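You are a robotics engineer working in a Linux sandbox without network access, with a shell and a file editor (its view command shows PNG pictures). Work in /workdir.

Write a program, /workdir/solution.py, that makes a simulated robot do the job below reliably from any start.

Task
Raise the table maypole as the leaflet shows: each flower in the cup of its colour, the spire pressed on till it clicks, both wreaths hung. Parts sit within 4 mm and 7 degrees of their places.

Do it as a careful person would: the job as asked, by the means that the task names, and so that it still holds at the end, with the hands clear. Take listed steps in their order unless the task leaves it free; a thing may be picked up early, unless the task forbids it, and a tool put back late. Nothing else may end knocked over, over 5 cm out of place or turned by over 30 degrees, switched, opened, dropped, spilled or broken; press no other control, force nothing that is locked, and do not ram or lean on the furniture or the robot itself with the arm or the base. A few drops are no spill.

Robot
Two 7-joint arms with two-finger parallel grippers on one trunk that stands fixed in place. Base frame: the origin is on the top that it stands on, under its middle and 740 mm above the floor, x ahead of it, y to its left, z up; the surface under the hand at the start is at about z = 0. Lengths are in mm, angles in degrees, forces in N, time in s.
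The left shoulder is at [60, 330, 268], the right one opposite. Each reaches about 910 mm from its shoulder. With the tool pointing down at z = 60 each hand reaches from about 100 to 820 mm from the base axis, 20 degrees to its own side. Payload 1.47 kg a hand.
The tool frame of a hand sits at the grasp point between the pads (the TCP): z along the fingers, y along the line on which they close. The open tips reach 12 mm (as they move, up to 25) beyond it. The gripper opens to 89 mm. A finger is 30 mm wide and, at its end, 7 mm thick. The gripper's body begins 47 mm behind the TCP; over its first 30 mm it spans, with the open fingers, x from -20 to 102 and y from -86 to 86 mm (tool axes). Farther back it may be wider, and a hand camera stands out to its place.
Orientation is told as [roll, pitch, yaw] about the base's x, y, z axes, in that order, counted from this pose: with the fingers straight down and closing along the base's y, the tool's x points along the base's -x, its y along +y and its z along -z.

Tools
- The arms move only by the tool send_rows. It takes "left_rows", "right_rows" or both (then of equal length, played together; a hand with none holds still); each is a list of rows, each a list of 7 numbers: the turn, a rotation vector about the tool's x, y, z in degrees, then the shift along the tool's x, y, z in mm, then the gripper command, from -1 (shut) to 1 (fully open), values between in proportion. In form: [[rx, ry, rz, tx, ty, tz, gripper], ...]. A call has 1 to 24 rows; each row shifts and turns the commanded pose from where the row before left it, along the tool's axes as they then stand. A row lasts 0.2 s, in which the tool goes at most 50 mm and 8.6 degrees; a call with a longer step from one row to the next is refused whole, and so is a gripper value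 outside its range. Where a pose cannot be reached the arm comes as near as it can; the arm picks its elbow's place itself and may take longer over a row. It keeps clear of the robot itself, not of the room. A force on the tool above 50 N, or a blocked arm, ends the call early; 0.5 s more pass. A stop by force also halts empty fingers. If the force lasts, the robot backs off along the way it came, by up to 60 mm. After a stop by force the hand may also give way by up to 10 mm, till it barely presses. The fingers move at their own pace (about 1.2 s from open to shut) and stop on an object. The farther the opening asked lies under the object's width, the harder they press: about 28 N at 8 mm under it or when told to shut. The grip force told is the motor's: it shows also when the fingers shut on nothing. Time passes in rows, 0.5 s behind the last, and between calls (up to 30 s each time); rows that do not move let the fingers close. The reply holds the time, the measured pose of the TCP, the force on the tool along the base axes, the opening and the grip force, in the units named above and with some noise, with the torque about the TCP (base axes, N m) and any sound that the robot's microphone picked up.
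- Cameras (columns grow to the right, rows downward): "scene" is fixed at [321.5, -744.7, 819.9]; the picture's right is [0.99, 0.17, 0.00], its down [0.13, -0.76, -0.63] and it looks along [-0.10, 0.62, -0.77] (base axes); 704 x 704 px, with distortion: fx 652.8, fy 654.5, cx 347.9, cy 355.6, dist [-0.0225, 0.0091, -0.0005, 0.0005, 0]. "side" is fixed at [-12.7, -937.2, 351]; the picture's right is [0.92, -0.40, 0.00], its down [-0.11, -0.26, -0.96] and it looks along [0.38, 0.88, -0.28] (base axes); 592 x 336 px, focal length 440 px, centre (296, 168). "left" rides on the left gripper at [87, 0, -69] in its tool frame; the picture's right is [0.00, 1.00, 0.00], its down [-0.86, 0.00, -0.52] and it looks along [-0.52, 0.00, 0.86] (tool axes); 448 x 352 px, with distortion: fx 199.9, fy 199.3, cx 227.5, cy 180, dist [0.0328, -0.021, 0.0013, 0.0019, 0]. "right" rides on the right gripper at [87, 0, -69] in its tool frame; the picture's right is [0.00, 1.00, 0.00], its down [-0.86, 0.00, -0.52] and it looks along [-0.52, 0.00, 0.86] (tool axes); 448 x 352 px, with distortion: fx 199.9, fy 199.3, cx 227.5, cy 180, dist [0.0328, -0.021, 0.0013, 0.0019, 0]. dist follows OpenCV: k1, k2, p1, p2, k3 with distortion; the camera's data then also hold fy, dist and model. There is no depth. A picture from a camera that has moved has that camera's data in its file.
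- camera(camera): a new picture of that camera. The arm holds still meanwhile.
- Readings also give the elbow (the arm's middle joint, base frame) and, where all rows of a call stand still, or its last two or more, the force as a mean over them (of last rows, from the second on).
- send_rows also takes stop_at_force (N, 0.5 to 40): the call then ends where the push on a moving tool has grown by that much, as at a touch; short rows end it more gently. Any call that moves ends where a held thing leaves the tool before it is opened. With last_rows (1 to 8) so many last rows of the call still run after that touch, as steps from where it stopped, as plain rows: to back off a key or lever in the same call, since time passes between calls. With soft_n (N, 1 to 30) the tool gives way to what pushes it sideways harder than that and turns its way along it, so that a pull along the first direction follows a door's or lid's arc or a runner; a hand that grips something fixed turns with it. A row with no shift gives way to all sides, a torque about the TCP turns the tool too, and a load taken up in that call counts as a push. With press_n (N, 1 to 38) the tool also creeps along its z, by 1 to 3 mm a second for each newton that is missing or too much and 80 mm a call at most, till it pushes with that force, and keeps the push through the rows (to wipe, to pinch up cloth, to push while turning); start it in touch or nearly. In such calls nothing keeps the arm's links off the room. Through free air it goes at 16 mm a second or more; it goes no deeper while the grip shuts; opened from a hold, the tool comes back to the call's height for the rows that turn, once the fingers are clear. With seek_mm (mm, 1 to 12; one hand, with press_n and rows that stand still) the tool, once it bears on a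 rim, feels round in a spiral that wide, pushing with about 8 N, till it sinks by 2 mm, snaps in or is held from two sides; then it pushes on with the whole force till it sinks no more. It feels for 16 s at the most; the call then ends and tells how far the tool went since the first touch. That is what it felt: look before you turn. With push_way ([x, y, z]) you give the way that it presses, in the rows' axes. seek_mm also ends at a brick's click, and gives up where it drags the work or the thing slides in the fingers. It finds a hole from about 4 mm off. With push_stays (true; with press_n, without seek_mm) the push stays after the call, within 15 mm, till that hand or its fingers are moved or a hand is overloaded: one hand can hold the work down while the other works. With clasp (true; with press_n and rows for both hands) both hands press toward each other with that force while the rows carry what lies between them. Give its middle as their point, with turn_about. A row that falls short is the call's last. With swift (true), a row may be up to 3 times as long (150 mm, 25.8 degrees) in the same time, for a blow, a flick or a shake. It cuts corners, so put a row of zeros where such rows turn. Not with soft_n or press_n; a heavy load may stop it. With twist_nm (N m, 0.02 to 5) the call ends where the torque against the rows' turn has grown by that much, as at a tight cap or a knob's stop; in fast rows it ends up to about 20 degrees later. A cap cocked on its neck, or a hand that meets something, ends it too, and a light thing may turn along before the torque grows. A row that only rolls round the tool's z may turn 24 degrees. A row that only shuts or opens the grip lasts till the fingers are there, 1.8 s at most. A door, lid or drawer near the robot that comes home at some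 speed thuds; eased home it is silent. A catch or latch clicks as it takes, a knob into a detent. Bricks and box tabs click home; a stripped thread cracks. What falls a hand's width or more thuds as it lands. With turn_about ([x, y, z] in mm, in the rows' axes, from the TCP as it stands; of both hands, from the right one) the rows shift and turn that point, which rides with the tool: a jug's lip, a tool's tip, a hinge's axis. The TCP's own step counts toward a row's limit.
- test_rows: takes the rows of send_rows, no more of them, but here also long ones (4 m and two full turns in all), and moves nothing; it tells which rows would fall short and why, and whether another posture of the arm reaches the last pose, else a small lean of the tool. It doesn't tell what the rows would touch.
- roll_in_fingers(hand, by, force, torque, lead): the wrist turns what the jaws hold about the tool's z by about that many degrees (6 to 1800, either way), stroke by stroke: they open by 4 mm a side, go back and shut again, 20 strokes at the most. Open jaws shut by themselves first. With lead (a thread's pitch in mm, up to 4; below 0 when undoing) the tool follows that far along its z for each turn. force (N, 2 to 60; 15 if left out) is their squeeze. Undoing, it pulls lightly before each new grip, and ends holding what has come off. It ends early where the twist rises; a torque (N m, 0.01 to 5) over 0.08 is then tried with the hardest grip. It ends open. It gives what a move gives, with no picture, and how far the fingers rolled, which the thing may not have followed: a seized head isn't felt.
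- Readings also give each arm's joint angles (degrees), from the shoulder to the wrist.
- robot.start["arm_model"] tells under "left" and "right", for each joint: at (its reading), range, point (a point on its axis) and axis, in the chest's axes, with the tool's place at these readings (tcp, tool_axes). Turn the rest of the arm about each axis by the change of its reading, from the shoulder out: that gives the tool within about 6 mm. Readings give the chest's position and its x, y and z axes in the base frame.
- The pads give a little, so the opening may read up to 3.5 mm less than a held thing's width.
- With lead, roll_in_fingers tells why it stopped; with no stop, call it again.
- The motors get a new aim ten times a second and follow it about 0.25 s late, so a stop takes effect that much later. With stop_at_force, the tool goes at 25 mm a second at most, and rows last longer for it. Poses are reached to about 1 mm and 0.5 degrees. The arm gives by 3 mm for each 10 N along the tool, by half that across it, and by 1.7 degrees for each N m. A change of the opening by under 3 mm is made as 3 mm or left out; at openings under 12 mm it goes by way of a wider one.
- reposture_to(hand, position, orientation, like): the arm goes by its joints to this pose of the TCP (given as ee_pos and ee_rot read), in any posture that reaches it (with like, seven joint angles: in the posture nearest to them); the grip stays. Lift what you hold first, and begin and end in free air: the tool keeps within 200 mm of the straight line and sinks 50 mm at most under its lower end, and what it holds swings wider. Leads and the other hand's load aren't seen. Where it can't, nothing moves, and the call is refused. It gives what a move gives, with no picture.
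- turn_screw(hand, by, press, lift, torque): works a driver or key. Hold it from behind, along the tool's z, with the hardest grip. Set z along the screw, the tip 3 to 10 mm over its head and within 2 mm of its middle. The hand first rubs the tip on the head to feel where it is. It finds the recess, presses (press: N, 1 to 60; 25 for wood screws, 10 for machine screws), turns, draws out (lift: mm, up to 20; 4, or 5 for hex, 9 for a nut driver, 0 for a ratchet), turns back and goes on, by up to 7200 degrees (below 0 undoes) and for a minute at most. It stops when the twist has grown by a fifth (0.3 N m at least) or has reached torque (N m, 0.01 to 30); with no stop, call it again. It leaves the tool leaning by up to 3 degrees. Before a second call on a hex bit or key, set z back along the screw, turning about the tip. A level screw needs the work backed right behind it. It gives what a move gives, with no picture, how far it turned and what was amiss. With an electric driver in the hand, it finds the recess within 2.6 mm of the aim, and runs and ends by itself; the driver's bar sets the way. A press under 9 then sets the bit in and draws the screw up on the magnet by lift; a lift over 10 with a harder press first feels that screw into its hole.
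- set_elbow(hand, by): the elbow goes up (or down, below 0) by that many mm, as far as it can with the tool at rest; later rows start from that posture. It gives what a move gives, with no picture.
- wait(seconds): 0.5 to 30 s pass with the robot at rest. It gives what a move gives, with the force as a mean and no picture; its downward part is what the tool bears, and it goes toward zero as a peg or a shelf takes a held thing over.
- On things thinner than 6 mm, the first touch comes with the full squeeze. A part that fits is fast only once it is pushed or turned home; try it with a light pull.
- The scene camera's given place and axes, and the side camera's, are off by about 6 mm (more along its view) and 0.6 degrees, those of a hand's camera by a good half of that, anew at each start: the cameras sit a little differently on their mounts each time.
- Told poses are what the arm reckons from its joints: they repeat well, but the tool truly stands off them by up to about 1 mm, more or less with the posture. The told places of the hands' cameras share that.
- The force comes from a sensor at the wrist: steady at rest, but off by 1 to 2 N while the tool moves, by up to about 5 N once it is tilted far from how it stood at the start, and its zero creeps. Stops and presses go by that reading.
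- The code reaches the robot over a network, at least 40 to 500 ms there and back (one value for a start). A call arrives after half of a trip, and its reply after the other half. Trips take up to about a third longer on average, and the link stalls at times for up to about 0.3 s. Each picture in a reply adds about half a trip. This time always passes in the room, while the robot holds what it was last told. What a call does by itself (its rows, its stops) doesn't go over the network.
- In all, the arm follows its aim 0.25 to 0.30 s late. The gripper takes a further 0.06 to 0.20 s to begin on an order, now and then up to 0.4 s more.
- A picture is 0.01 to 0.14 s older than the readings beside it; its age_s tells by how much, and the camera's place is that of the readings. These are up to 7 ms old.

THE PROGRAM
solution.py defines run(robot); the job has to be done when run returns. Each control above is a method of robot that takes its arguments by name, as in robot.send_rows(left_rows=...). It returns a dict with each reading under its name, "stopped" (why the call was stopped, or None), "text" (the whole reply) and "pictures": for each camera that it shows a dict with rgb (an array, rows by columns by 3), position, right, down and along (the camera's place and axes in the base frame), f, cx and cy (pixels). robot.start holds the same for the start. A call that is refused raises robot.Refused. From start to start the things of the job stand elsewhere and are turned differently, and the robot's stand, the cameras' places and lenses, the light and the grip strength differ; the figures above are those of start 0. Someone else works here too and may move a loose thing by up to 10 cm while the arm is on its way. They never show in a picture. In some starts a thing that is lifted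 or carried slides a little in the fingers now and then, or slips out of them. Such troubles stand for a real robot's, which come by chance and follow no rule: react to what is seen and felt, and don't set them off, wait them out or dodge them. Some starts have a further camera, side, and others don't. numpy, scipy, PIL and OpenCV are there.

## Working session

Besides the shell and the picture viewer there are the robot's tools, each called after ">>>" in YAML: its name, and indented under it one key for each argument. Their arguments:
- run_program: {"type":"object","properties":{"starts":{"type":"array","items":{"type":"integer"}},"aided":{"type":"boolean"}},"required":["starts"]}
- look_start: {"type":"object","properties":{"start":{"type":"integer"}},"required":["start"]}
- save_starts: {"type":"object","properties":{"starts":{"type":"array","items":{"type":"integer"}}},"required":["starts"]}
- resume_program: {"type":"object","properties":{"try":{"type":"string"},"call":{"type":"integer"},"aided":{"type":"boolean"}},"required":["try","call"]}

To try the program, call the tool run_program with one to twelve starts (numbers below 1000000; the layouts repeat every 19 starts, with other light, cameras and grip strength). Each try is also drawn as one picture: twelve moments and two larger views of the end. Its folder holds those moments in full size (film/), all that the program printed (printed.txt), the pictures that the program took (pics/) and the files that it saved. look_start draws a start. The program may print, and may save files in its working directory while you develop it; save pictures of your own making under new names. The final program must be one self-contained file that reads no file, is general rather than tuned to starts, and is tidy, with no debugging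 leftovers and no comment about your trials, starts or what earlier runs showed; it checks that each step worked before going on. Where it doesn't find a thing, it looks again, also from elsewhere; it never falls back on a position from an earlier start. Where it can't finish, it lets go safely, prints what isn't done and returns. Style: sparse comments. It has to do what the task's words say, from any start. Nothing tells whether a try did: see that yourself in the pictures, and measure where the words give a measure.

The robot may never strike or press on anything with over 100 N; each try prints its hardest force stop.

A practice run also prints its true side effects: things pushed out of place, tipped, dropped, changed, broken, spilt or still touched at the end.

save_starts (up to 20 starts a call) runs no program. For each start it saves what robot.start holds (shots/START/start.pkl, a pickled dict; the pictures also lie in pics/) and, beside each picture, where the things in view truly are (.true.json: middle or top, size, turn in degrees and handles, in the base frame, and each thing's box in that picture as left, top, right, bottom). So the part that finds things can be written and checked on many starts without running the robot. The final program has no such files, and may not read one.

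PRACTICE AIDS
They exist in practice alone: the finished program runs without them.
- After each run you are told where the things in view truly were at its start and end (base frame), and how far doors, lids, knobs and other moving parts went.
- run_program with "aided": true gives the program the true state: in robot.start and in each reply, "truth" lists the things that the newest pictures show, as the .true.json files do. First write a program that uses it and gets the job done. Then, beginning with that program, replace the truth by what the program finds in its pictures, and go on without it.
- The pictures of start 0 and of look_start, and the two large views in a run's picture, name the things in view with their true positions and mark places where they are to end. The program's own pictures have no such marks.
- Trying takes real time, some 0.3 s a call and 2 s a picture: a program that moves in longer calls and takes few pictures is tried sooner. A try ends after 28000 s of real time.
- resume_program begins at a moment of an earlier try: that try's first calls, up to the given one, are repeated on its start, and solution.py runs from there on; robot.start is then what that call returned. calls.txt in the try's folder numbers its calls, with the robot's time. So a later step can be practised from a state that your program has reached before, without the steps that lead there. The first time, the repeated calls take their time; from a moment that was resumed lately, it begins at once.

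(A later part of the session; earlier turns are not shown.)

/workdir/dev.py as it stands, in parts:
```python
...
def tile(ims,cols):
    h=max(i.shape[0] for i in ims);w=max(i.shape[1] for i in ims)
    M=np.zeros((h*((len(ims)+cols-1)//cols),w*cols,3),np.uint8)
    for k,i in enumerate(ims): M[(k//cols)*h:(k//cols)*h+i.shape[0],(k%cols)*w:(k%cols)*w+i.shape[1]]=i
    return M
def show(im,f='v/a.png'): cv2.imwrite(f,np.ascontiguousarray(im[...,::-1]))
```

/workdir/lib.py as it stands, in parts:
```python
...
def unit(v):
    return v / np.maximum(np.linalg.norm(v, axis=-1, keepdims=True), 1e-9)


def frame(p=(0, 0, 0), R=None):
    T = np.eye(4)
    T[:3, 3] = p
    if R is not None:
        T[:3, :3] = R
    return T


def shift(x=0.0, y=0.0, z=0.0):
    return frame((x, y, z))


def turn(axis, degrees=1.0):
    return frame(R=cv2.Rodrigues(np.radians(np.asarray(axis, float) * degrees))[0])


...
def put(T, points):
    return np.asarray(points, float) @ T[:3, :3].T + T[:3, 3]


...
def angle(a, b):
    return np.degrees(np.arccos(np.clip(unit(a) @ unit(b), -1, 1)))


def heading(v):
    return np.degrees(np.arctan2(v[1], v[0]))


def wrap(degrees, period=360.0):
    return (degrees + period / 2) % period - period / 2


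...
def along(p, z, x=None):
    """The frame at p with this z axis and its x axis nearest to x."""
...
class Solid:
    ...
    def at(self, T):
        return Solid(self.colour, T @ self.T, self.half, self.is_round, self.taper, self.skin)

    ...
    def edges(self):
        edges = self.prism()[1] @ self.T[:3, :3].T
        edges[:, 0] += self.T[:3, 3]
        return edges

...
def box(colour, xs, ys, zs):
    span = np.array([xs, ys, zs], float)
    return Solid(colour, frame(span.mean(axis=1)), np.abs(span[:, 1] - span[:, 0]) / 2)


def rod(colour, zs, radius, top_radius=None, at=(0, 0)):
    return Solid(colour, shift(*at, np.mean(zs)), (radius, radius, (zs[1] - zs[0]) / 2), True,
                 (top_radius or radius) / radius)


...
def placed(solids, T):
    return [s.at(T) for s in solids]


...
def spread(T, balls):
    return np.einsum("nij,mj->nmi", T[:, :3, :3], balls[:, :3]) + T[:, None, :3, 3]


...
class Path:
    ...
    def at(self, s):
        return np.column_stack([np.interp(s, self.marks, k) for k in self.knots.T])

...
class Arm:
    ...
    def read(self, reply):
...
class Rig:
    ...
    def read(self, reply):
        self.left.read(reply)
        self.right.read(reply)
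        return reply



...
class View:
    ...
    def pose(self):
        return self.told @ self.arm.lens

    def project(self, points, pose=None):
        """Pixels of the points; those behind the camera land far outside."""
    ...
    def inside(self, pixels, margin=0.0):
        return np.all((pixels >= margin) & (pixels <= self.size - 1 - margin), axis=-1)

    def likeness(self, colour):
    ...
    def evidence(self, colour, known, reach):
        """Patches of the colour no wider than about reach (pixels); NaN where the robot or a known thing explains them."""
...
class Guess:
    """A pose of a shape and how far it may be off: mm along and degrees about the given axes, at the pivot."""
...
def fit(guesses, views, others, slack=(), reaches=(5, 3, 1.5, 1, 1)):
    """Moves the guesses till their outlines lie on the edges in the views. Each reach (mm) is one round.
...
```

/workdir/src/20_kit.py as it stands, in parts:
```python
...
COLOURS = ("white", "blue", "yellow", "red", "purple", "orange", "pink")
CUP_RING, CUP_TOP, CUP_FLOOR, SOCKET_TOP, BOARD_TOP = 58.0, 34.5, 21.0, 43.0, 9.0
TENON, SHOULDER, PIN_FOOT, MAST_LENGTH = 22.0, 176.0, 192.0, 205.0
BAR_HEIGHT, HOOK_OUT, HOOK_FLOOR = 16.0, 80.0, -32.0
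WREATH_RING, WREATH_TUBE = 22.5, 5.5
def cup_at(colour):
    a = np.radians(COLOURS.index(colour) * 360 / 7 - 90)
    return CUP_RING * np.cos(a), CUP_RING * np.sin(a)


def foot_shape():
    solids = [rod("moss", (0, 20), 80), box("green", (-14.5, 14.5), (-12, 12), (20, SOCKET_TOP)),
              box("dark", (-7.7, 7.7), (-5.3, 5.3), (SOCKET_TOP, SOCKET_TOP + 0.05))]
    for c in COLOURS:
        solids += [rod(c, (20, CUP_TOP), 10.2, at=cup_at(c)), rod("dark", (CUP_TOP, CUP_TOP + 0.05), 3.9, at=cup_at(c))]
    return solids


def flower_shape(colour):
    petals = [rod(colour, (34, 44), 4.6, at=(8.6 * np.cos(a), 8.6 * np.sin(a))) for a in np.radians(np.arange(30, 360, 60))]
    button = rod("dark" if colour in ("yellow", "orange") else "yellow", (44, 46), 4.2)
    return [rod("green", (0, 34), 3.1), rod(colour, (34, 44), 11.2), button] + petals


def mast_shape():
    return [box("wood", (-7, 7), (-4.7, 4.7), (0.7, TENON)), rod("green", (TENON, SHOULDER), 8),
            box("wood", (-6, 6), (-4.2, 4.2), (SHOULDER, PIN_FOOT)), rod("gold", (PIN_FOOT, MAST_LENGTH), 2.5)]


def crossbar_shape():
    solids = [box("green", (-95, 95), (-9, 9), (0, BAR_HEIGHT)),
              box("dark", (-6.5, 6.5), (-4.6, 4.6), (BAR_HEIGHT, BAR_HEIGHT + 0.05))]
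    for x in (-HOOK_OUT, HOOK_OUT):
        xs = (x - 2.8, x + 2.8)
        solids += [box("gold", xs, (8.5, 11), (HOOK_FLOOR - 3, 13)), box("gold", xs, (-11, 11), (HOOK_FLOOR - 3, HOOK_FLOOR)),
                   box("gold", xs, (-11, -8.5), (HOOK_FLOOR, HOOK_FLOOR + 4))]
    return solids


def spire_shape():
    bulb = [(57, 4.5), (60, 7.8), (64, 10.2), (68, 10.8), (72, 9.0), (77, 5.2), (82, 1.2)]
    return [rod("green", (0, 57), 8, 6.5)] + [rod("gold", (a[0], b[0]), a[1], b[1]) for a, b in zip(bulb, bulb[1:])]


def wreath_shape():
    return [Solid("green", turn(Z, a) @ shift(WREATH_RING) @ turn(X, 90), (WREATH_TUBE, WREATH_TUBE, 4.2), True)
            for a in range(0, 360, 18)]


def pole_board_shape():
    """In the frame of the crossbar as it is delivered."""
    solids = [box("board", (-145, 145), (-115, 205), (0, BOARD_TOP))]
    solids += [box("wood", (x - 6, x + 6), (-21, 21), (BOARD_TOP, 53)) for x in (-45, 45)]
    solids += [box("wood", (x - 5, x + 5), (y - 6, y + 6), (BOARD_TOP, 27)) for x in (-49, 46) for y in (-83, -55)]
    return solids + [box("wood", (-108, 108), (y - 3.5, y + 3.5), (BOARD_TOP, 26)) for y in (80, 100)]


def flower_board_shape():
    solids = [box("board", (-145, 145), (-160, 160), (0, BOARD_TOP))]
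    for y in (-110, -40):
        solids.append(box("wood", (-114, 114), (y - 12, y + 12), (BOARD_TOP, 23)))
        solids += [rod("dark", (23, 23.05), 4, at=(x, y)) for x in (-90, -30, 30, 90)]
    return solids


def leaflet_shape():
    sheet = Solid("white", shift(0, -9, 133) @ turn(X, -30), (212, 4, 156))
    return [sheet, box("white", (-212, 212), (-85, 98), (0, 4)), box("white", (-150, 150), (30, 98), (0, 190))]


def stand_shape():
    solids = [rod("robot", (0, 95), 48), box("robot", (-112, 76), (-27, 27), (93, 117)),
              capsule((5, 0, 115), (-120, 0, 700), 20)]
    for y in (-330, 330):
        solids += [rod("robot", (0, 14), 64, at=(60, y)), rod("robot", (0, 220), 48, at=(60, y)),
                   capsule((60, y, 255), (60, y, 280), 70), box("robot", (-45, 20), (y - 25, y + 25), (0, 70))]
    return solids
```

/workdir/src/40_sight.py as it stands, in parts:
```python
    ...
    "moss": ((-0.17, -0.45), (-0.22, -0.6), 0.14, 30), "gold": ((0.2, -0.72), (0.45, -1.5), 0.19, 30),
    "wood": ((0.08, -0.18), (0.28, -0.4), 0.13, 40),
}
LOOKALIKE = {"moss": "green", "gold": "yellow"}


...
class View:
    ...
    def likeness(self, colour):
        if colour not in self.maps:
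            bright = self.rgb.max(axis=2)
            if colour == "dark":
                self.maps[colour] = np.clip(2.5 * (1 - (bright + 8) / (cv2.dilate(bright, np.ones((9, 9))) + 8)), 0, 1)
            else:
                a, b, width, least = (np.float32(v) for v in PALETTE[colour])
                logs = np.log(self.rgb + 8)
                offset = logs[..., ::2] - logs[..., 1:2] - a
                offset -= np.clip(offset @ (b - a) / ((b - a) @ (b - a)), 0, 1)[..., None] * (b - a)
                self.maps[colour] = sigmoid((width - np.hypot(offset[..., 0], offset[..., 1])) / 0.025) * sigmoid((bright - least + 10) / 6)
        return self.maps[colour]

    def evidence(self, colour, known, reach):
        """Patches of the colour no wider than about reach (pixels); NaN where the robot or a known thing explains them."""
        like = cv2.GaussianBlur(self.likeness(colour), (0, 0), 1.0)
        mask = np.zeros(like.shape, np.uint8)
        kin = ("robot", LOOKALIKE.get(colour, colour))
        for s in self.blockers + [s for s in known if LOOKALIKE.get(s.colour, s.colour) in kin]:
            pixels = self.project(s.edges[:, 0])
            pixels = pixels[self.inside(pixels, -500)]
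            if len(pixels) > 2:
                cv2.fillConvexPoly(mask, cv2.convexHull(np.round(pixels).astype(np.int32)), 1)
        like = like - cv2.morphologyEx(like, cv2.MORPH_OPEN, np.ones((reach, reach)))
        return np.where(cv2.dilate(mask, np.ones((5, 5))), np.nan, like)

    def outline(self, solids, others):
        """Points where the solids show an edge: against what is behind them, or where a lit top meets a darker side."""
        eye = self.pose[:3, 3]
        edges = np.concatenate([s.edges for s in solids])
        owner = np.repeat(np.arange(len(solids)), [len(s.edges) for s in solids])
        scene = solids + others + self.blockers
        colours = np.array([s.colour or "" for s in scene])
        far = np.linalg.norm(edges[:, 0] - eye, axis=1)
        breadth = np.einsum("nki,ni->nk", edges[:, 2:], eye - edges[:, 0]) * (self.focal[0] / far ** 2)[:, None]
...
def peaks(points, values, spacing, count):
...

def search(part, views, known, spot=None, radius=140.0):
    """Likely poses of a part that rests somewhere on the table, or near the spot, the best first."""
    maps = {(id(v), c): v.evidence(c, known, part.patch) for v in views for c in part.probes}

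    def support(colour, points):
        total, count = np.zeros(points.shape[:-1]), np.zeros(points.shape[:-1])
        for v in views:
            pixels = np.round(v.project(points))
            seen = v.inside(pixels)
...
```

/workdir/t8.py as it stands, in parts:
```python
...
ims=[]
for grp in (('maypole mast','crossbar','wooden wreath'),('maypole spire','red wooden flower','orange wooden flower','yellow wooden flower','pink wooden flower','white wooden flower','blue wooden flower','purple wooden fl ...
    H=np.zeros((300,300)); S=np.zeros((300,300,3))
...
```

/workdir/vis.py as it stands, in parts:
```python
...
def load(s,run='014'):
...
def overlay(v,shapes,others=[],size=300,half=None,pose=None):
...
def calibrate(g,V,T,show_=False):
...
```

View /workdir/v/a.png

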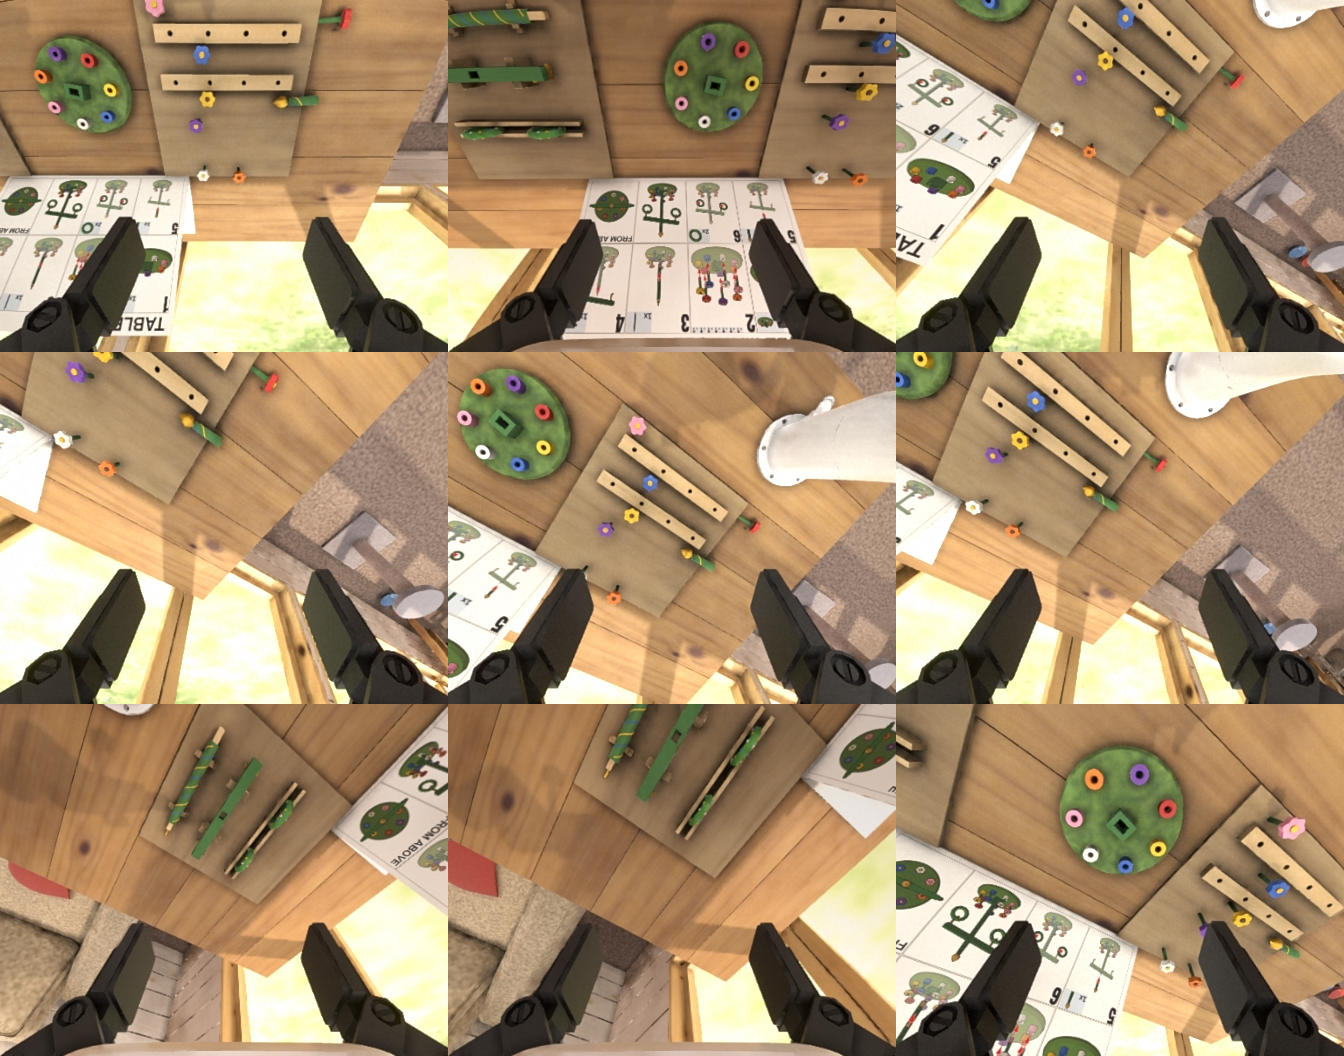

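```bash
cd /workdir && python - <<'E'
s=open('src/20_kit.py').read()
s=s.replace('''    petals = [rod(colour, (34, 44), 4.6, at=(8.6 * np.cos(a), 8.6 * np.sin(a))) for a in np.radians(np.arange(30, 360, 60))]
    button = rod("dark" if colour in ("yellow", "orange") else "yellow", (44, 46), 4.2)
    return [rod("green", (0, 34), 3.1), rod(colour, (34, 44), 11.2), button] + petals''','''    petals = [rod(colour, (36, 44.5), 4.4, at=(8.6 * np.cos(a), 8.6 * np.sin(a))) for a in np.radians(np.arange(30, 360, 60))]
    button = rod("dark" if colour in ("yellow", "orange") else "yellow", (44.5, 46), 4)
    return [rod("green", (0, 36), 3.1), rod(colour, (36, 44.5), 11), button] + petals''')
s=s.replace('TENON, SHOULDER, PIN_FOOT, MAST_LENGTH = 22.0,','TENON, SHOULDER, PIN_FOOT, MAST_LENGTH = 23.0,')
s=s.replace('MAST_LENGTH), 2.5)]','MAST_LENGTH), 2.3)]')
s=s.replace('box("green", (-95, 95), (-9, 9), (0, BAR_HEIGHT))','box("green", (-94.7, 94.7), (-8.7, 8.7), (0, BAR_HEIGHT))')
open('src/20_kit.py','w').write(s)
E
cat > t13.py <<'E'
from vis import *
ims=[]
for s in (0,20,41,5,16,32):
    g,V,T=load(s); f=calibrate(g,V,T)
    t=T['maypole spire']; vs=[v for v in V if v.arm is g.left and v.name not in('foot','start')]
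    best=None
    for yaw in range(0,360,20):
        ax=np.array([np.cos(np.radians(yaw)),np.sin(np.radians(yaw)),np.cos(np.radians(t['tilt']))])
        G=Guess(spire_shape(),along(np.array(t['centre'])-41*unit(ax),ax),(4,4,4,8,8,10)); fit([G],[v for v in vs if v.name==t['name']],[],reaches=(7,4,2,1))
        if best is None or G.match>best.match: best=G
    G=Guess(spire_shape(),best.pose,(2,2,2,4,4,4)); fit([G],vs,[])
    print(s,put(G.pose,(0,0,41))-t['centre'],t['yaw'],round(heading(G.pose[:3,2])),t['tilt'],round(angle(G.pose[:3,2],Z),1),round(G.match,2),G.count)
    ims+=[overlay(v,[placed(G.shape,G.pose)],size=400) for v in vs if v.name==t['name']][:2]
show(tile(ims[:12],4))
E
python t13.py
```

```text
0 [-0.03 -0.06 -0.41] 94.0 -88 86 85.2 0.8 1174
20 [-0.35 -1.34 -0.59] -160.0 21 87 87.3 0.79 1123
41 [-0.47 -1.54  0.59] 50.0 -1 87 86.9 0.07 64
5 [ 0.05  1.42 -1.39] 149.0 -31 87 87.3 0.7 1054
16 [-0.6  -0.93 -0.84] 31.0 139 87 86.4 0.73 1100
32 [-0.33 -0.22 -0.75] -113.0 67 87 87.9 0.84 1342
```

View /workdir/v/a.png

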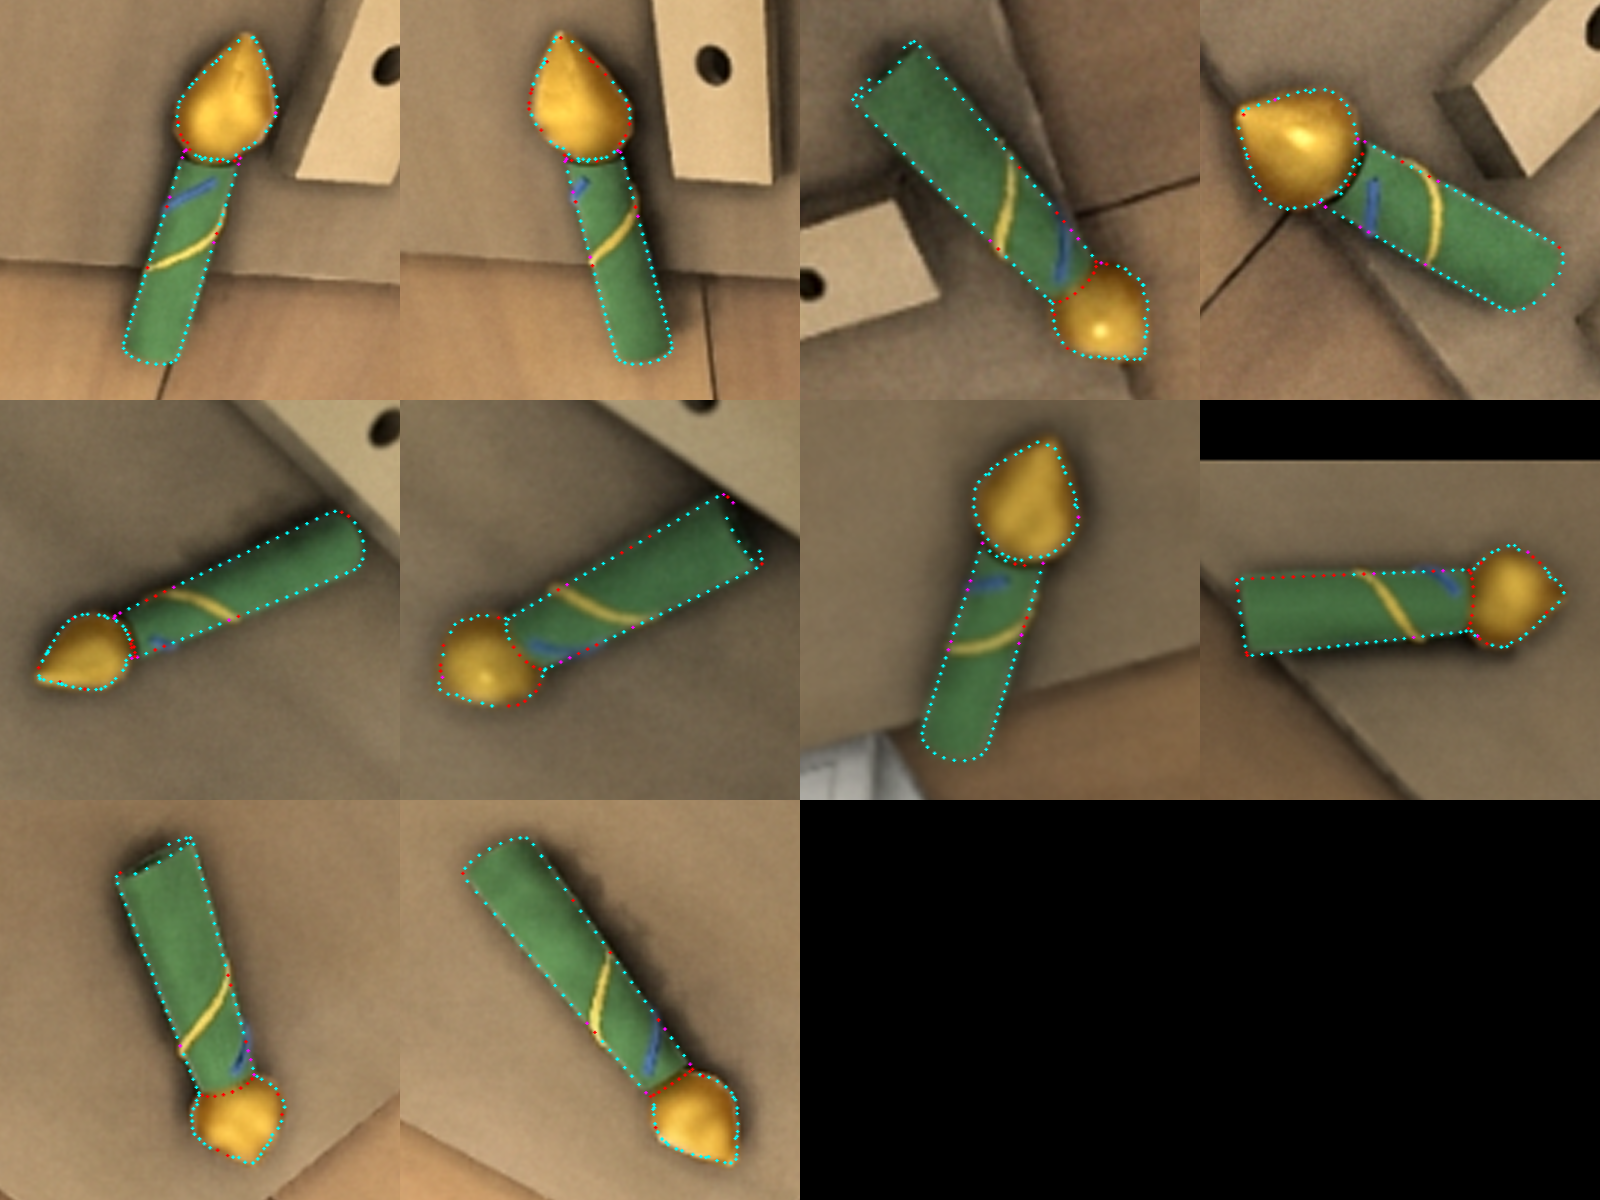

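```bash
cd /workdir && python - <<'E'
s=open('src/20_kit.py').read()
s=s.replace('bulb = [(57, 4.5), (60, 7.8), (64, 10.2), (68, 10.8), (72, 9.0), (77, 5.2), (82, 1.2)]','bulb = [(56, 4.5), (59.5, 8), (63.5, 10.2), (67.5, 10.7), (72, 8.8), (77, 5), (82, 1.2)]').replace('rod("green", (0, 57), 8, 6.5)','rod("green", (0, 56), 8, 6.5)')
open('src/20_kit.py','w').write(s)
E
cat > t14.py <<'E'
from vis import *
ims=[]
for s in (0,20,5,16,32):
    g,V,T=load(s); v=[v for v in V if v.name=='survey'][2 if s!=20 else 0]
    ims.append(v.raw)
    b=cv2.GaussianBlur(v.rgb.max(axis=2),(0,0),1)+8
    pale=np.clip(3*(1-cv2.morphologyEx(b,cv2.MORPH_OPEN,np.ones((25,25)))/b),0,1)
    for e in (v.evidence('wood',[],25),pale*v.likeness('wood'),v.evidence('white',[],201)):
        ims.append(np.dstack([np.nan_to_num(e,nan=0.3)*255]*3).astype(np.uint8))
show(cv2.resize(tile(ims,4),None,fx=0.75,fy=0.75,interpolation=cv2.INTER_AREA))
E
python t14.py
```

```text
(no output)
```

View /workdir/v/a.png

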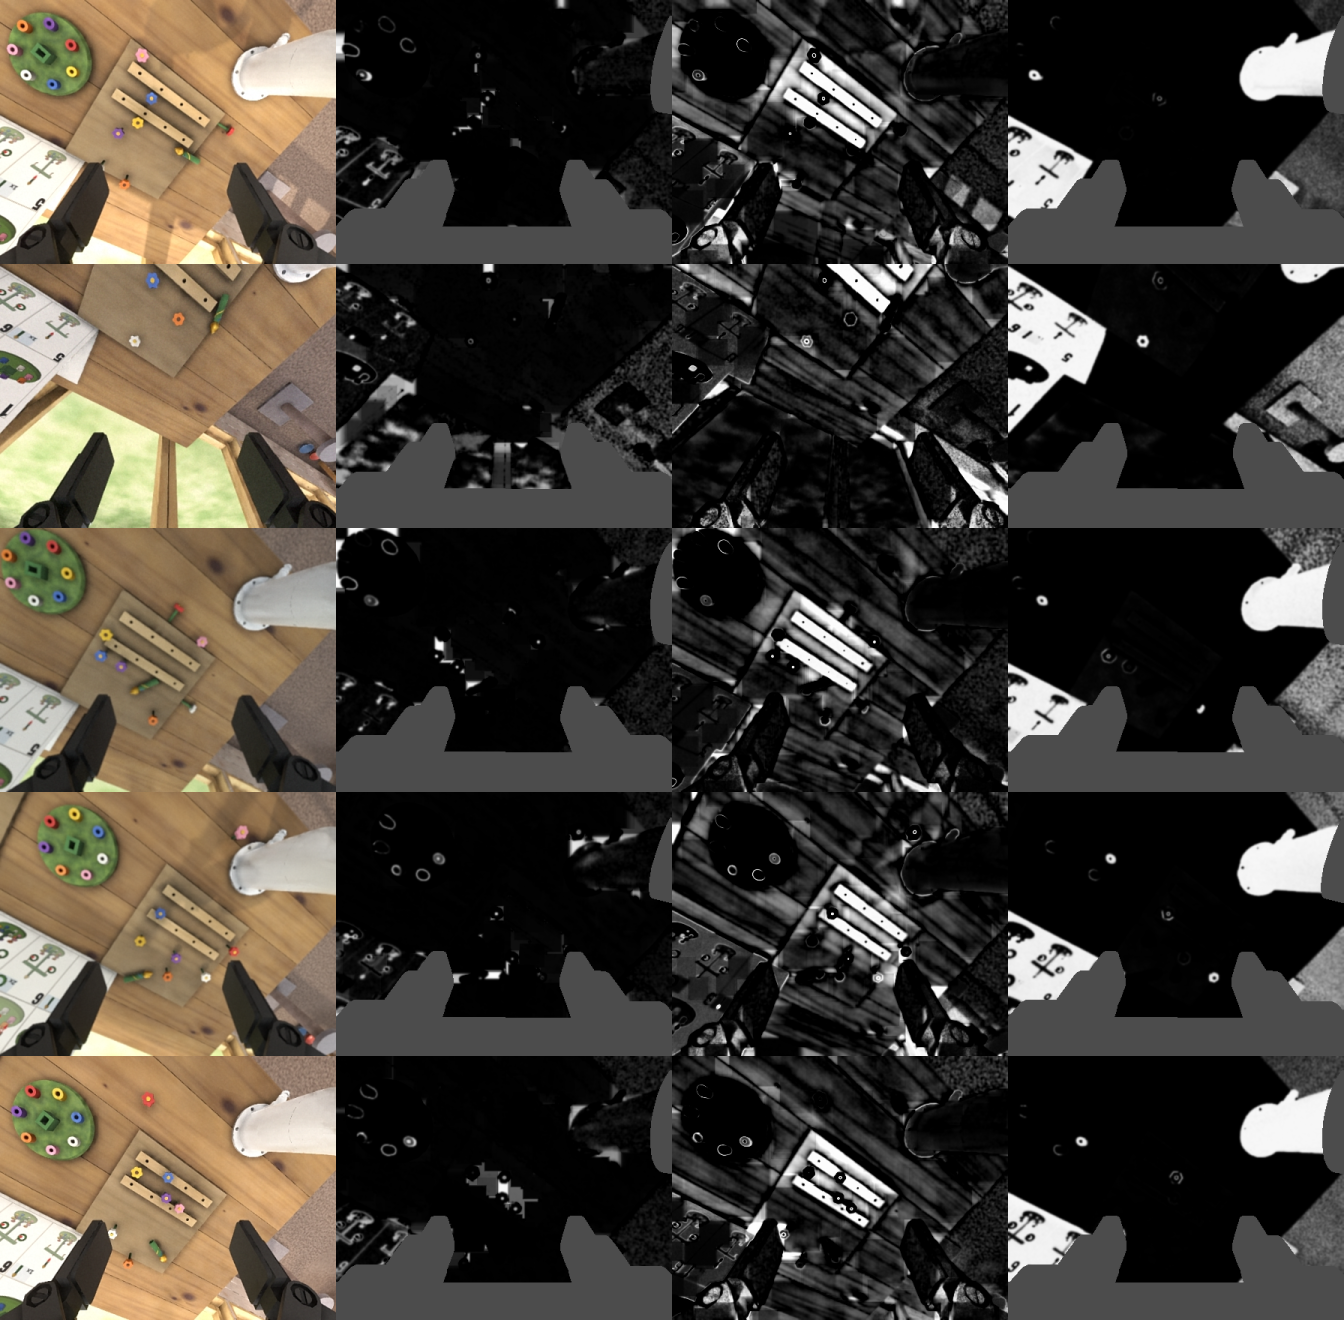

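```bash
cd /workdir && cat > t14.py <<'E'
from vis import *
for s in (0,20,41,5,16,32):
    g,V,T=load(s); 
    for nm,pts in (('flower board',[(x,y,9) for x in range(-130,131,20) for y in range(40,151,20)]),('flower board',[(x,y,0) for x in range(-130,131,20) for y in range(-300,-180,20)]),('pole board',[(x,y,9) for x in range(-130,131,20) for y in range(70,151,20)])):
        t=T[nm]; P=put(shift(*t['centre'][:2])@turn(Z,t['yaw']),pts); o=[]
        for v in V:
            if v.name not in('survey','start'): continue
            q=v.project(P); q=q[v.inside(q)&(q[:,1]<210)].astype(int)
            if len(q)>10:
                l=np.log(v.rgb[q[:,1],q[:,0]]+8); o.append(np.c_[l[:,::2]-l[:,1:2],np.exp(l.max(1))])
        if o: print(s,np.median(np.vstack(o),0),end=' | ')
    print()
E
python t14.py
```

```text
0 [  0.18  -0.29 177.68] | 0 [  0.25  -0.37 198.35] | 0 [  0.22  -0.29 154.09] | 
20 [  0.16  -0.24 150.17] | 20 [  0.24  -0.33 156.75] | 20 [  0.11  -0.2  137.71] | 
41 [  0.22  -0.3  159.06] | 41 [  0.3   -0.38 167.36] | 41 [  0.18  -0.26 173.8 ] | 
5 [  0.13  -0.24 141.3 ] | 5 [  0.2   -0.33 149.47] | 5 [  0.16  -0.25 154.06] | 
16 [  0.15  -0.26 140.68] | 16 [  0.2   -0.32 167.16] | 16 [  0.14  -0.27 155.43] | 
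32 [  0.17  -0.28 156.95] | 32 [  0.24  -0.37 193.57] | 32 [  0.17  -0.25 170.47] | 
```

```bash
cd /workdir && python - <<'E'
s=open('src/40_sight.py').read()
s=s.replace('''    "wood": ((0.08, -0.18), (0.28, -0.4), 0.13, 40),
}
LOOKALIKE = {"moss": "green", "gold": "yellow"}
''','''    "wood": ((0.08, -0.18), (0.28, -0.4), 0.13, 40), "board": ((0.05, -0.15), (0.12, -0.22), 0.12, 60),
}
LOOKALIKE = {"moss": "green", "gold": "yellow"}
TABLE = ((-120, 760), (-720, 620))
''')
s=s.replace('''            else:
                a, b, width, least''','''            elif colour == "pale":
                ground = cv2.morphologyEx(bright, cv2.MORPH_OPEN, np.ones((25, 25)))
                self.maps[colour] = np.clip(2 * (1 - (ground + 8) / (bright + 8)), 0, 1) * self.likeness("wood")
            else:
                a, b, width, least''')
a=s.index('    def evidence('); b=s.index('    def outline(')
s=s[:a]+'''    def evidence(self, colour, known, patch):
        """Where the colour shows, in patches of at most that many pixels across; NaN where a known thing explains it."""
        like = cv2.GaussianBlur(self.likeness(colour), (0, 0), 1.0)
        mask = np.zeros(like.shape, np.uint8)
        kin = ("robot", "paper", LOOKALIKE.get(colour, colour))
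        for s in self.blockers + [s for s in known if LOOKALIKE.get(s.colour, s.colour) in kin]:
            pixels = self.project(s.edges[:, 0])
            pixels = pixels[self.inside(pixels, -500)]
            if len(pixels) > 2:
                cv2.fillConvexPoly(mask, cv2.convexHull(np.round(pixels).astype(np.int32)), 1)
        if patch:
            like = like - cv2.morphologyEx(like, cv2.MORPH_OPEN, np.ones((patch, patch)))
        return np.where(cv2.dilate(mask, np.ones((5, 5))), np.nan, like)

'''+s[b:]
a=s.index('def search(')
s=s[:a]+'''def search(thing, views, known, spot=None, radius=140.0):
    """Likely poses of a thing that rests on the table, or near the spot, as (score, pose, freedom), the best first."""
    maps = {(id(v), c): v.evidence(c, known, thing.patch) for v in views for c in thing.probes}

    def support(colour, points):
        total, count = np.zeros(points.shape[:-1]), np.zeros(points.shape[:-1])
        for v in views:
            pixels = np.round(v.project(points))
            seen = v.inside(pixels)
            pixels = np.where(seen[..., None], pixels, 0).astype(int)
            value = maps[id(v), colour][pixels[..., 1], pixels[..., 0]]
            seen &= np.isfinite(value)
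            total += np.where(seen, value, 0)
            count += seen
        return (total + 0.1) / (count + 0.7)

    def score(poses):
        return sum(weight * support(c, spread(poses, points)).mean(axis=1) for c, (weight, points) in thing.probes.items())

    (x0, x1), (y0, y1) = TABLE if spot is None else [(v - radius, v + radius) for v in spot[:2]]
    key, (_, anchors) = next(iter(thing.probes.items()))
    grid = np.stack(np.meshgrid(np.arange(x0, x1, 6), np.arange(y0, y1, 6), thing.heights), axis=-1).reshape(-1, 3)
    size = np.linalg.norm(np.ptp(anchors, axis=0))
    seeds = peaks(grid, support(key, grid), max(22, size / 5), 7)
    found, dice = [], np.random.default_rng(0)
    for rest, free in thing.rests if len(seeds) else ():
        turned = np.array([turn(Z, yaw) @ rest for yaw in range(0, 360, thing.yaw_step)])
        picks = np.repeat(turned, len(anchors), axis=0)
        picks[:, :3, 3] -= spread(turned, anchors).reshape(-1, 3)
        poses = np.concatenate([frame(seed) @ picks for seed in seeds])
        if not free[2]:
            poses[:, 2, 3] = rest[2, 3]
        scores = score(poses)
        for _ in range(3):
            best = poses[scores.argmax()]
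            scores[np.abs(spread(poses, anchors) - put(best, anchors)).mean(axis=(1, 2)) < max(8, size / 15)] = 0
            for stride in np.geomspace(max(5, size / 15), 1.5, 6):
                steps = np.vstack([np.zeros(6), dice.normal(0, 1, (100, 6)) * np.repeat([stride, min(12, 150 * stride / size)], 3) * free])
                centre = put(best, anchors.mean(axis=0))
                tries = np.tile(best, (len(steps), 1, 1))
                tries[:, :3, 3] -= centre
                tries[:, :3] = Rotation.from_rotvec(steps[:, 3:], degrees=True).as_matrix() @ tries[:, :3]
                tries[:, :3, 3] += centre + steps[:, :3]
                values = score(tries)
                best = tries[values.argmax()]
            found.append((values.max(), best, np.array(free)))
    return sorted(found, key=lambda f: -f[0])
'''
open('src/40_sight.py','w').write(s)
s=open('src/20_kit.py').read()
a=s.index('def leaflet_shape'); b=s.index('def stand_shape')
s=s[:a]+s[a:b].replace('"white"','"paper"')+s[b:]
open('src/20_kit.py','w').write(s)
E
cat > src/50_parts.py <<'E'

# ---------------------------------------------------------------- the things on the table

FLAT, RAISED, LOOSE = (1, 1, 0, 0, 0, 1), (1, 1, 1, 0, 0, 1), (1, 1, 1, 1, 1, 1)


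def lattice(xs, ys, zs):
    return np.array(list(itertools.product(xs, ys, zs)), float)


def circle(radius, z, count=6, at=(0, 0)):
    a = np.arange(count) * 2 * np.pi / count
    return np.column_stack([at[0] + radius * np.cos(a), at[1] + radius * np.sin(a), np.full(count, z)])


class Thing:
    """probes gives, for each colour, a weight and points that show it; rests lists how the thing may lie, and what is then free."""
    patch, yaw_step, rests = 0, 10, [(np.eye(4), FLAT)]
    pose = None

    def solids(self):
        return [] if self.pose is None else placed(self.shape, self.pose)


class Leaflet(Thing):
    name, shape, heights = "leaflet", leaflet_shape(), (30, 80, 130)
    probes = {"white": (1, put(shape[0].T, lattice(np.linspace(-204, 204, 7), [-4], np.linspace(-148, 148, 5))))}


class FlowerBoard(Thing):
    name, shape, heights = "flower board", flower_board_shape(), (23,)
    probes = {"pale": (0.8, lattice((-108, -75, -45, -15, 15, 45, 75, 108), (-117, -103, -47, -33), [23])),
              "board": (0.2, lattice((-100, 0, 100), (60, 130), [9]))}


class Foot(Thing):
    name, shape, heights = "foot", foot_shape(), (32,)
    probes = {c: (0.1, circle(7, CUP_TOP, 4, cup_at(c))) for c in COLOURS[1:] + COLOURS[:1]}
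    probes["moss"] = (0.3, circle(32, 20, 7))


class Part(Thing):
    patch, yaw_step, heights = 45, 20, (8, 18, 30, 44, 58)


class Flower(Part):
    rests = [(np.eye(4), (1, 1, 1, 0, 0, 0)), (turn(Y, 76), LOOSE)]

    def __init__(self, colour):
        self.name, self.colour, self.shape = colour + " flower", colour, flower_shape(colour)
        self.probes = {colour: (0.7, circle(9, 41)), "green": (0.3, lattice([0], [0], (3, 9, 15, 21, 27)))}


class Mast(Part):
    name, shape, yaw_step = "mast", mast_shape(), 10
    rests = [(turn(Y, 90), LOOSE)]
    probes = {"green": (0.75, lattice((-4, 4), [0], np.linspace(27, 172, 8))), "pale": (0.25, lattice([0], [0], (5, 12, 19, 181, 188)))}


class Crossbar(Part):
    name, shape, yaw_step = "crossbar", crossbar_shape(), 10
    rests = [(turn(X, roll), LOOSE) for roll in (0, 90, 180, 270)]
    probes = {"green": (0.75, lattice(np.linspace(-91, 91, 8), (-5, 5), [8])),
              "gold": (0.25, lattice((-HOOK_OUT, HOOK_OUT), [10], (-8, -18, -28)))}


class Spire(Part):
    name, shape = "spire", spire_shape()
    rests = [(turn(Y, 87), LOOSE), (np.eye(4), (1, 1, 1, 0, 0, 0))]
    probes = {"green": (0.6, lattice((-3, 3), [0], (3, 15, 27, 39, 51))), "gold": (0.4, np.vstack([circle(6, 66, 4), (0, 0, 75)]))}


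class Wreath(Part):
    name, shape = "wreath", wreath_shape()
    rests = [(turn(X, 90), RAISED), (np.eye(4), LOOSE)]
    probes = {"green": (1, circle(WREATH_RING, 0, 10))}


class PoleBoard(Thing):
    name, shape, heights, patch = "pole board", pole_board_shape(), (25, 45, 62), 45
    load = [(Mast, along((-99.5, -69, 25), X, Z)), (Crossbar, shift(z=54)),
            (Wreath, shift(-55, 90, 37) @ turn(X, 90)), (Wreath, shift(55, 90, 37) @ turn(X, 90))]
    probes = {"green": (1, np.vstack([put(T, kind.probes["green"][1][::2]) for kind, T in load]))}
E
cat > t15.py <<'E'
from vis import *
import sys
for s in (0,20,41,5,16,32):
    g,V,T=load(s); vs=[v for v in V if v.name in('start','survey')]
    known=stand_shape(); print('==',s,len(vs))
    for th,n in ((Leaflet(),'maypole leaflet'),(Foot(),'maypole foot'),(FlowerBoard(),'flower board'),(PoleBoard(),'crossbar')):
        t0=time.time(); c=search(th,vs,known); t=T[n]
        if not c: print(n,'none'); continue
        th.pose=c[0][1]; known=known+th.solids()
        print(th.name,[round(x[0],2) for x in c],th.pose[:2,3]-t['centre'][:2],round(wrap(heading(th.pose[:3,0])-t['yaw']),1),round(time.time()-t0,1))
E
python t15.py
```

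```text
== 0 8
leaflet [np.float64(0.67), np.float64(0.67), np.float64(0.66)] [-70.38  -9.89] -175.4 0.7
foot [np.float64(0.7), np.float64(0.24), np.float64(0.15)] [-2.92 -6.03] -1.0 1.0
flower board [np.float64(0.8), np.float64(0.78), np.float64(0.69)] [-2.85 24.63] 0.8 0.7
pole board [np.float64(0.71), np.float64(0.43), np.float64(0.42)] [ 2.96 -6.2 ] 0.9 0.4
== 20 6
leaflet [np.float64(0.61), np.float64(0.61), np.float64(0.59)] [-75.59  48.09] -176.4 0.5
foot [np.float64(0.58), np.float64(0.58), np.float64(0.23)] [-2.27 -2.74] 0.9 0.7
flower board [np.float64(0.74), np.float64(0.64), np.float64(0.63)] [-4.94 -5.92] 0.2 0.6
pole board [np.float64(0.34), np.float64(0.29), np.float64(0.28)] [ 2.25 -9.42] 1.5 0.4
== 41 8
leaflet [np.float64(0.65), np.float64(0.65), np.float64(0.63)] [-63.54  20.94] -176.3 0.5
foot [np.float64(0.64), np.float64(0.24), np.float64(0.09)] [-4.78 -2.98] 1.0 1.0
flower board [np.float64(0.72), np.float64(0.66), np.float64(0.61)] [-3.47  3.64] -0.7 0.7
pole board [np.float64(0.73), np.float64(0.73), np.float64(0.36)] [-2.79 -3.34] 0.3 0.4
== 5 8
leaflet [np.float64(0.63), np.float64(0.63), np.float64(0.59)] [-81.    -6.32] -173.9 0.6
foot [np.float64(0.69), np.float64(0.31), np.float64(0.16)] [1.04 2.17] 1.5 0.9
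flower board [np.float64(0.78), np.float64(0.76), np.float64(0.67)] [0.32 9.02] 0.8 0.7
pole board [np.float64(0.73), np.float64(0.73), np.float64(0.39)] [8.24 0.53] -0.3 0.4
== 16 8
leaflet [np.float64(0.63), np.float64(0.62), np.float64(0.62)] [-56.32 -12.01] -167.7 0.6
foot [np.float64(0.64), np.float64(0.11), np.float64(0.09)] [ 7.28 -3.99] 0.3 0.8
flower board [np.float64(0.78), np.float64(0.75), np.float64(0.66)] [ 6.79 -0.75] 0.4 0.7
pole board [np.float64(0.59), np.float64(0.38), np.float64(0.36)] [0.34 1.71] 0.3 0.4
== 32 8
leaflet [np.float64(0.57), np.float64(0.56), np.float64(0.55)] [-74.63   0.64] -168.0 0.6
foot [np.float64(0.76), np.float64(0.31), np.float64(0.13)] [-0.55 -4.83] 1.5 0.9
flower board [np.float64(0.7), np.float64(0.69), np.float64(0.58)] [-0.51 -6.59] -0.4 0.7
pole board [np.float64(0.7), np.float64(0.41), np.float64(0.35)] [-0.08 -5.02] 0.6 0.4
```

```bash
cd /workdir && python - <<'E'
s=open('src/40_sight.py').read()
s=s.replace('''            elif colour == "pale":''','''            elif colour == "paper":
                self.maps[colour] = cv2.morphologyEx(self.likeness("white"), cv2.MORPH_CLOSE, np.ones((25, 25)))
            elif colour == "pale":''')
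s=s.replace('for v in views for c in thing.probes}','for v in views for c, _, _ in thing.probes}')
s=s.replace('for c, (weight, points) in thing.probes.items())','for c, weight, points in thing.probes)')
s=s.replace('key, (_, anchors) = next(iter(thing.probes.items()))','key, _, anchors = thing.probes[0]')
open('src/40_sight.py','w').write(s)
s=open('src/50_parts.py').read()
import re
s=s.replace('''    """probes gives, for each colour, a weight and points that show it; rests lists how the thing may lie, and what is then free."""''','''    """A probe is a colour, a weight and points that show it; a rest is a way to lie, and what is then free."""''')
s=s.replace('''    probes = {"white": (1, put(shape[0].T, lattice(np.linspace(-204, 204, 7), [-4], np.linspace(-148, 148, 5))))}''','''    probes = [("paper", 1, put(shape[0].T, lattice(np.linspace(-200, 200, 5), [-4], np.linspace(-144, 144, 4)))),
              ("paper", -0.3, put(shape[0].T, lattice(np.linspace(-200, 200, 5), [-4], (-168, 168)))),
              ("paper", -0.3, put(shape[0].T, lattice((-224, 224), [-4], np.linspace(-144, 144, 4))))]''')
s=s.replace('''    probes = {"pale": (0.8, lattice((-108, -75, -45, -15, 15, 45, 75, 108), (-117, -103, -47, -33), [23])),
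              "board": (0.2, lattice((-100, 0, 100), (60, 130), [9]))}''','''    probes = [("pale", 0.8, lattice((-108, -75, -45, -15, 15, 45, 75, 108), (-117, -103, -47, -33), [23])),
              ("pale", -0.3, lattice((-124, 124), (-110, -40), [23])), ("pale", -0.3, lattice((-90, 0, 90), (-90, -60, -20), [23])),
              ("board", 0.2, lattice((-100, 0, 100), (60, 130), [9]))]''')
s=s.replace('''    probes = {c: (0.1, circle(7, CUP_TOP, 4, cup_at(c))) for c in COLOURS[1:] + COLOURS[:1]}
    probes["moss"] = (0.3, circle(32, 20, 7))''','''    probes = [(c, 0.1, circle(7, CUP_TOP, 4, cup_at(c))) for c in COLOURS[1:] + COLOURS[:1]] + [("moss", 0.3, circle(32, 20, 7))]''')
s=s.replace('''{colour: (0.7, circle(9, 41)), "green": (0.3, lattice([0], [0], (3, 9, 15, 21, 27)))}''','''[(colour, 0.7, circle(9, 41)), ("green", 0.3, lattice([0], [0], (3, 9, 15, 21, 27)))]''')
s=s.replace('''{"green": (0.75, lattice((-4, 4), [0], np.linspace(27, 172, 8))), "pale": (0.25, lattice([0], [0], (5, 12, 19, 181, 188)))}''','''[("green", 0.75, lattice((-4, 4), [0], np.linspace(27, 172, 8))), ("pale", 0.25, lattice([0], [0], (5, 12, 19, 181, 188)))]''')
s=s.replace('''{"green": (0.75, lattice(np.linspace(-91, 91, 8), (-5, 5), [8])),
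              "gold": (0.25, lattice((-HOOK_OUT, HOOK_OUT), [10], (-8, -18, -28)))}''','''[("green", 0.75, lattice(np.linspace(-91, 91, 8), (-5, 5), [8])),
              ("gold", 0.25, lattice((-HOOK_OUT, HOOK_OUT), [10], (-8, -18, -28)))]''')
s=s.replace('''{"green": (0.6, lattice((-3, 3), [0], (3, 15, 27, 39, 51))), "gold": (0.4, np.vstack([circle(6, 66, 4), (0, 0, 75)]))}''','''[("green", 0.6, lattice((-3, 3), [0], (3, 15, 27, 39, 51))), ("gold", 0.4, np.vstack([circle(6, 66, 4), (0, 0, 75)]))]''')
s=s.replace('''{"green": (1, circle(WREATH_RING, 0, 10))}''','''[("green", 1, circle(WREATH_RING, 0, 10)), ("green", -0.3, circle(4, 0, 3))]''')
s=s.replace('''{"green": (1, np.vstack([put(T, kind.probes["green"][1][::2]) for kind, T in load]))}''','''[("green", 1, np.vstack([put(T, kind.probes[0][2][::3]) for kind, T in load]))]''')
open('src/50_parts.py','w').write(s)
E
sed -i 's/\[round(x\[0\],2) for x in c\]/np.array([x[0] for x in c])/' t15.py; python t15.py
```

```text
== 0 8
leaflet [0.5  0.46 0.44] [-3.12 -6.51] -1.1 0.5
foot [0.7  0.31 0.14] [-2.92 -6.03] -1.0 0.9
flower board [0.66 0.51 0.51] [-2.97 -2.2 ] 0.1 0.8
pole board [0.69 0.43 0.36] [ 1.7  -3.97] 0.1 0.3
== 20 6
leaflet [0.47 0.41 0.41] [-4.84  4.12] 1.1 0.4
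foot [0.64 0.64 0.13] [-0.6  -1.51] -0.6 0.7
flower board [0.64 0.5  0.49] [-5.3   2.99] 1.2 0.6
pole board [0.39 0.29 0.28] [ 1.13 -0.66] 0.4 0.2
== 41 8
leaflet [0.56 0.47 0.47] [-8.63 -2.38] -1.0 0.5
foot [0.64 0.1  0.09] [-4.78 -2.98] 1.0 0.8
flower board [0.62 0.53 0.44] [-3.85 -2.27] -0.5 0.8
pole board [0.74 0.41 0.39] [-3.2  -0.68] -1.0 0.3
== 5 8
leaflet [0.53 0.44 0.41] [-3.88 -6.57] -0.8 0.5
foot [0.69 0.31 0.16] [1.04 2.17] 1.5 0.8
flower board [0.67 0.61 0.55] [-0.17  3.08] -0.3 0.7
pole board [0.72 0.72 0.41] [6.9  1.25] -0.5 0.3
== 16 8
leaflet [0.54 0.49 0.41] [ 6.91 -0.04] 1.1 0.5
foot [0.64 0.11 0.09] [ 7.28 -3.99] 0.3 0.7
flower board [0.67 0.62 0.54] [ 6.22 -1.57] 0.4 0.7
pole board [0.61 0.53 0.4 ] [-0.35  4.34] -1.3 0.3
== 32 8
leaflet [0.45 0.43 0.38] [-4.24 -7.32] 0.5 0.5
foot [0.76 0.31 0.13] [-0.55 -4.83] 1.5 0.8
flower board [0.61 0.55 0.54] [-0.87  0.64] 0.1 0.7
pole board [0.7  0.7  0.44] [-1.38 -3.23] -1.0 0.3
```

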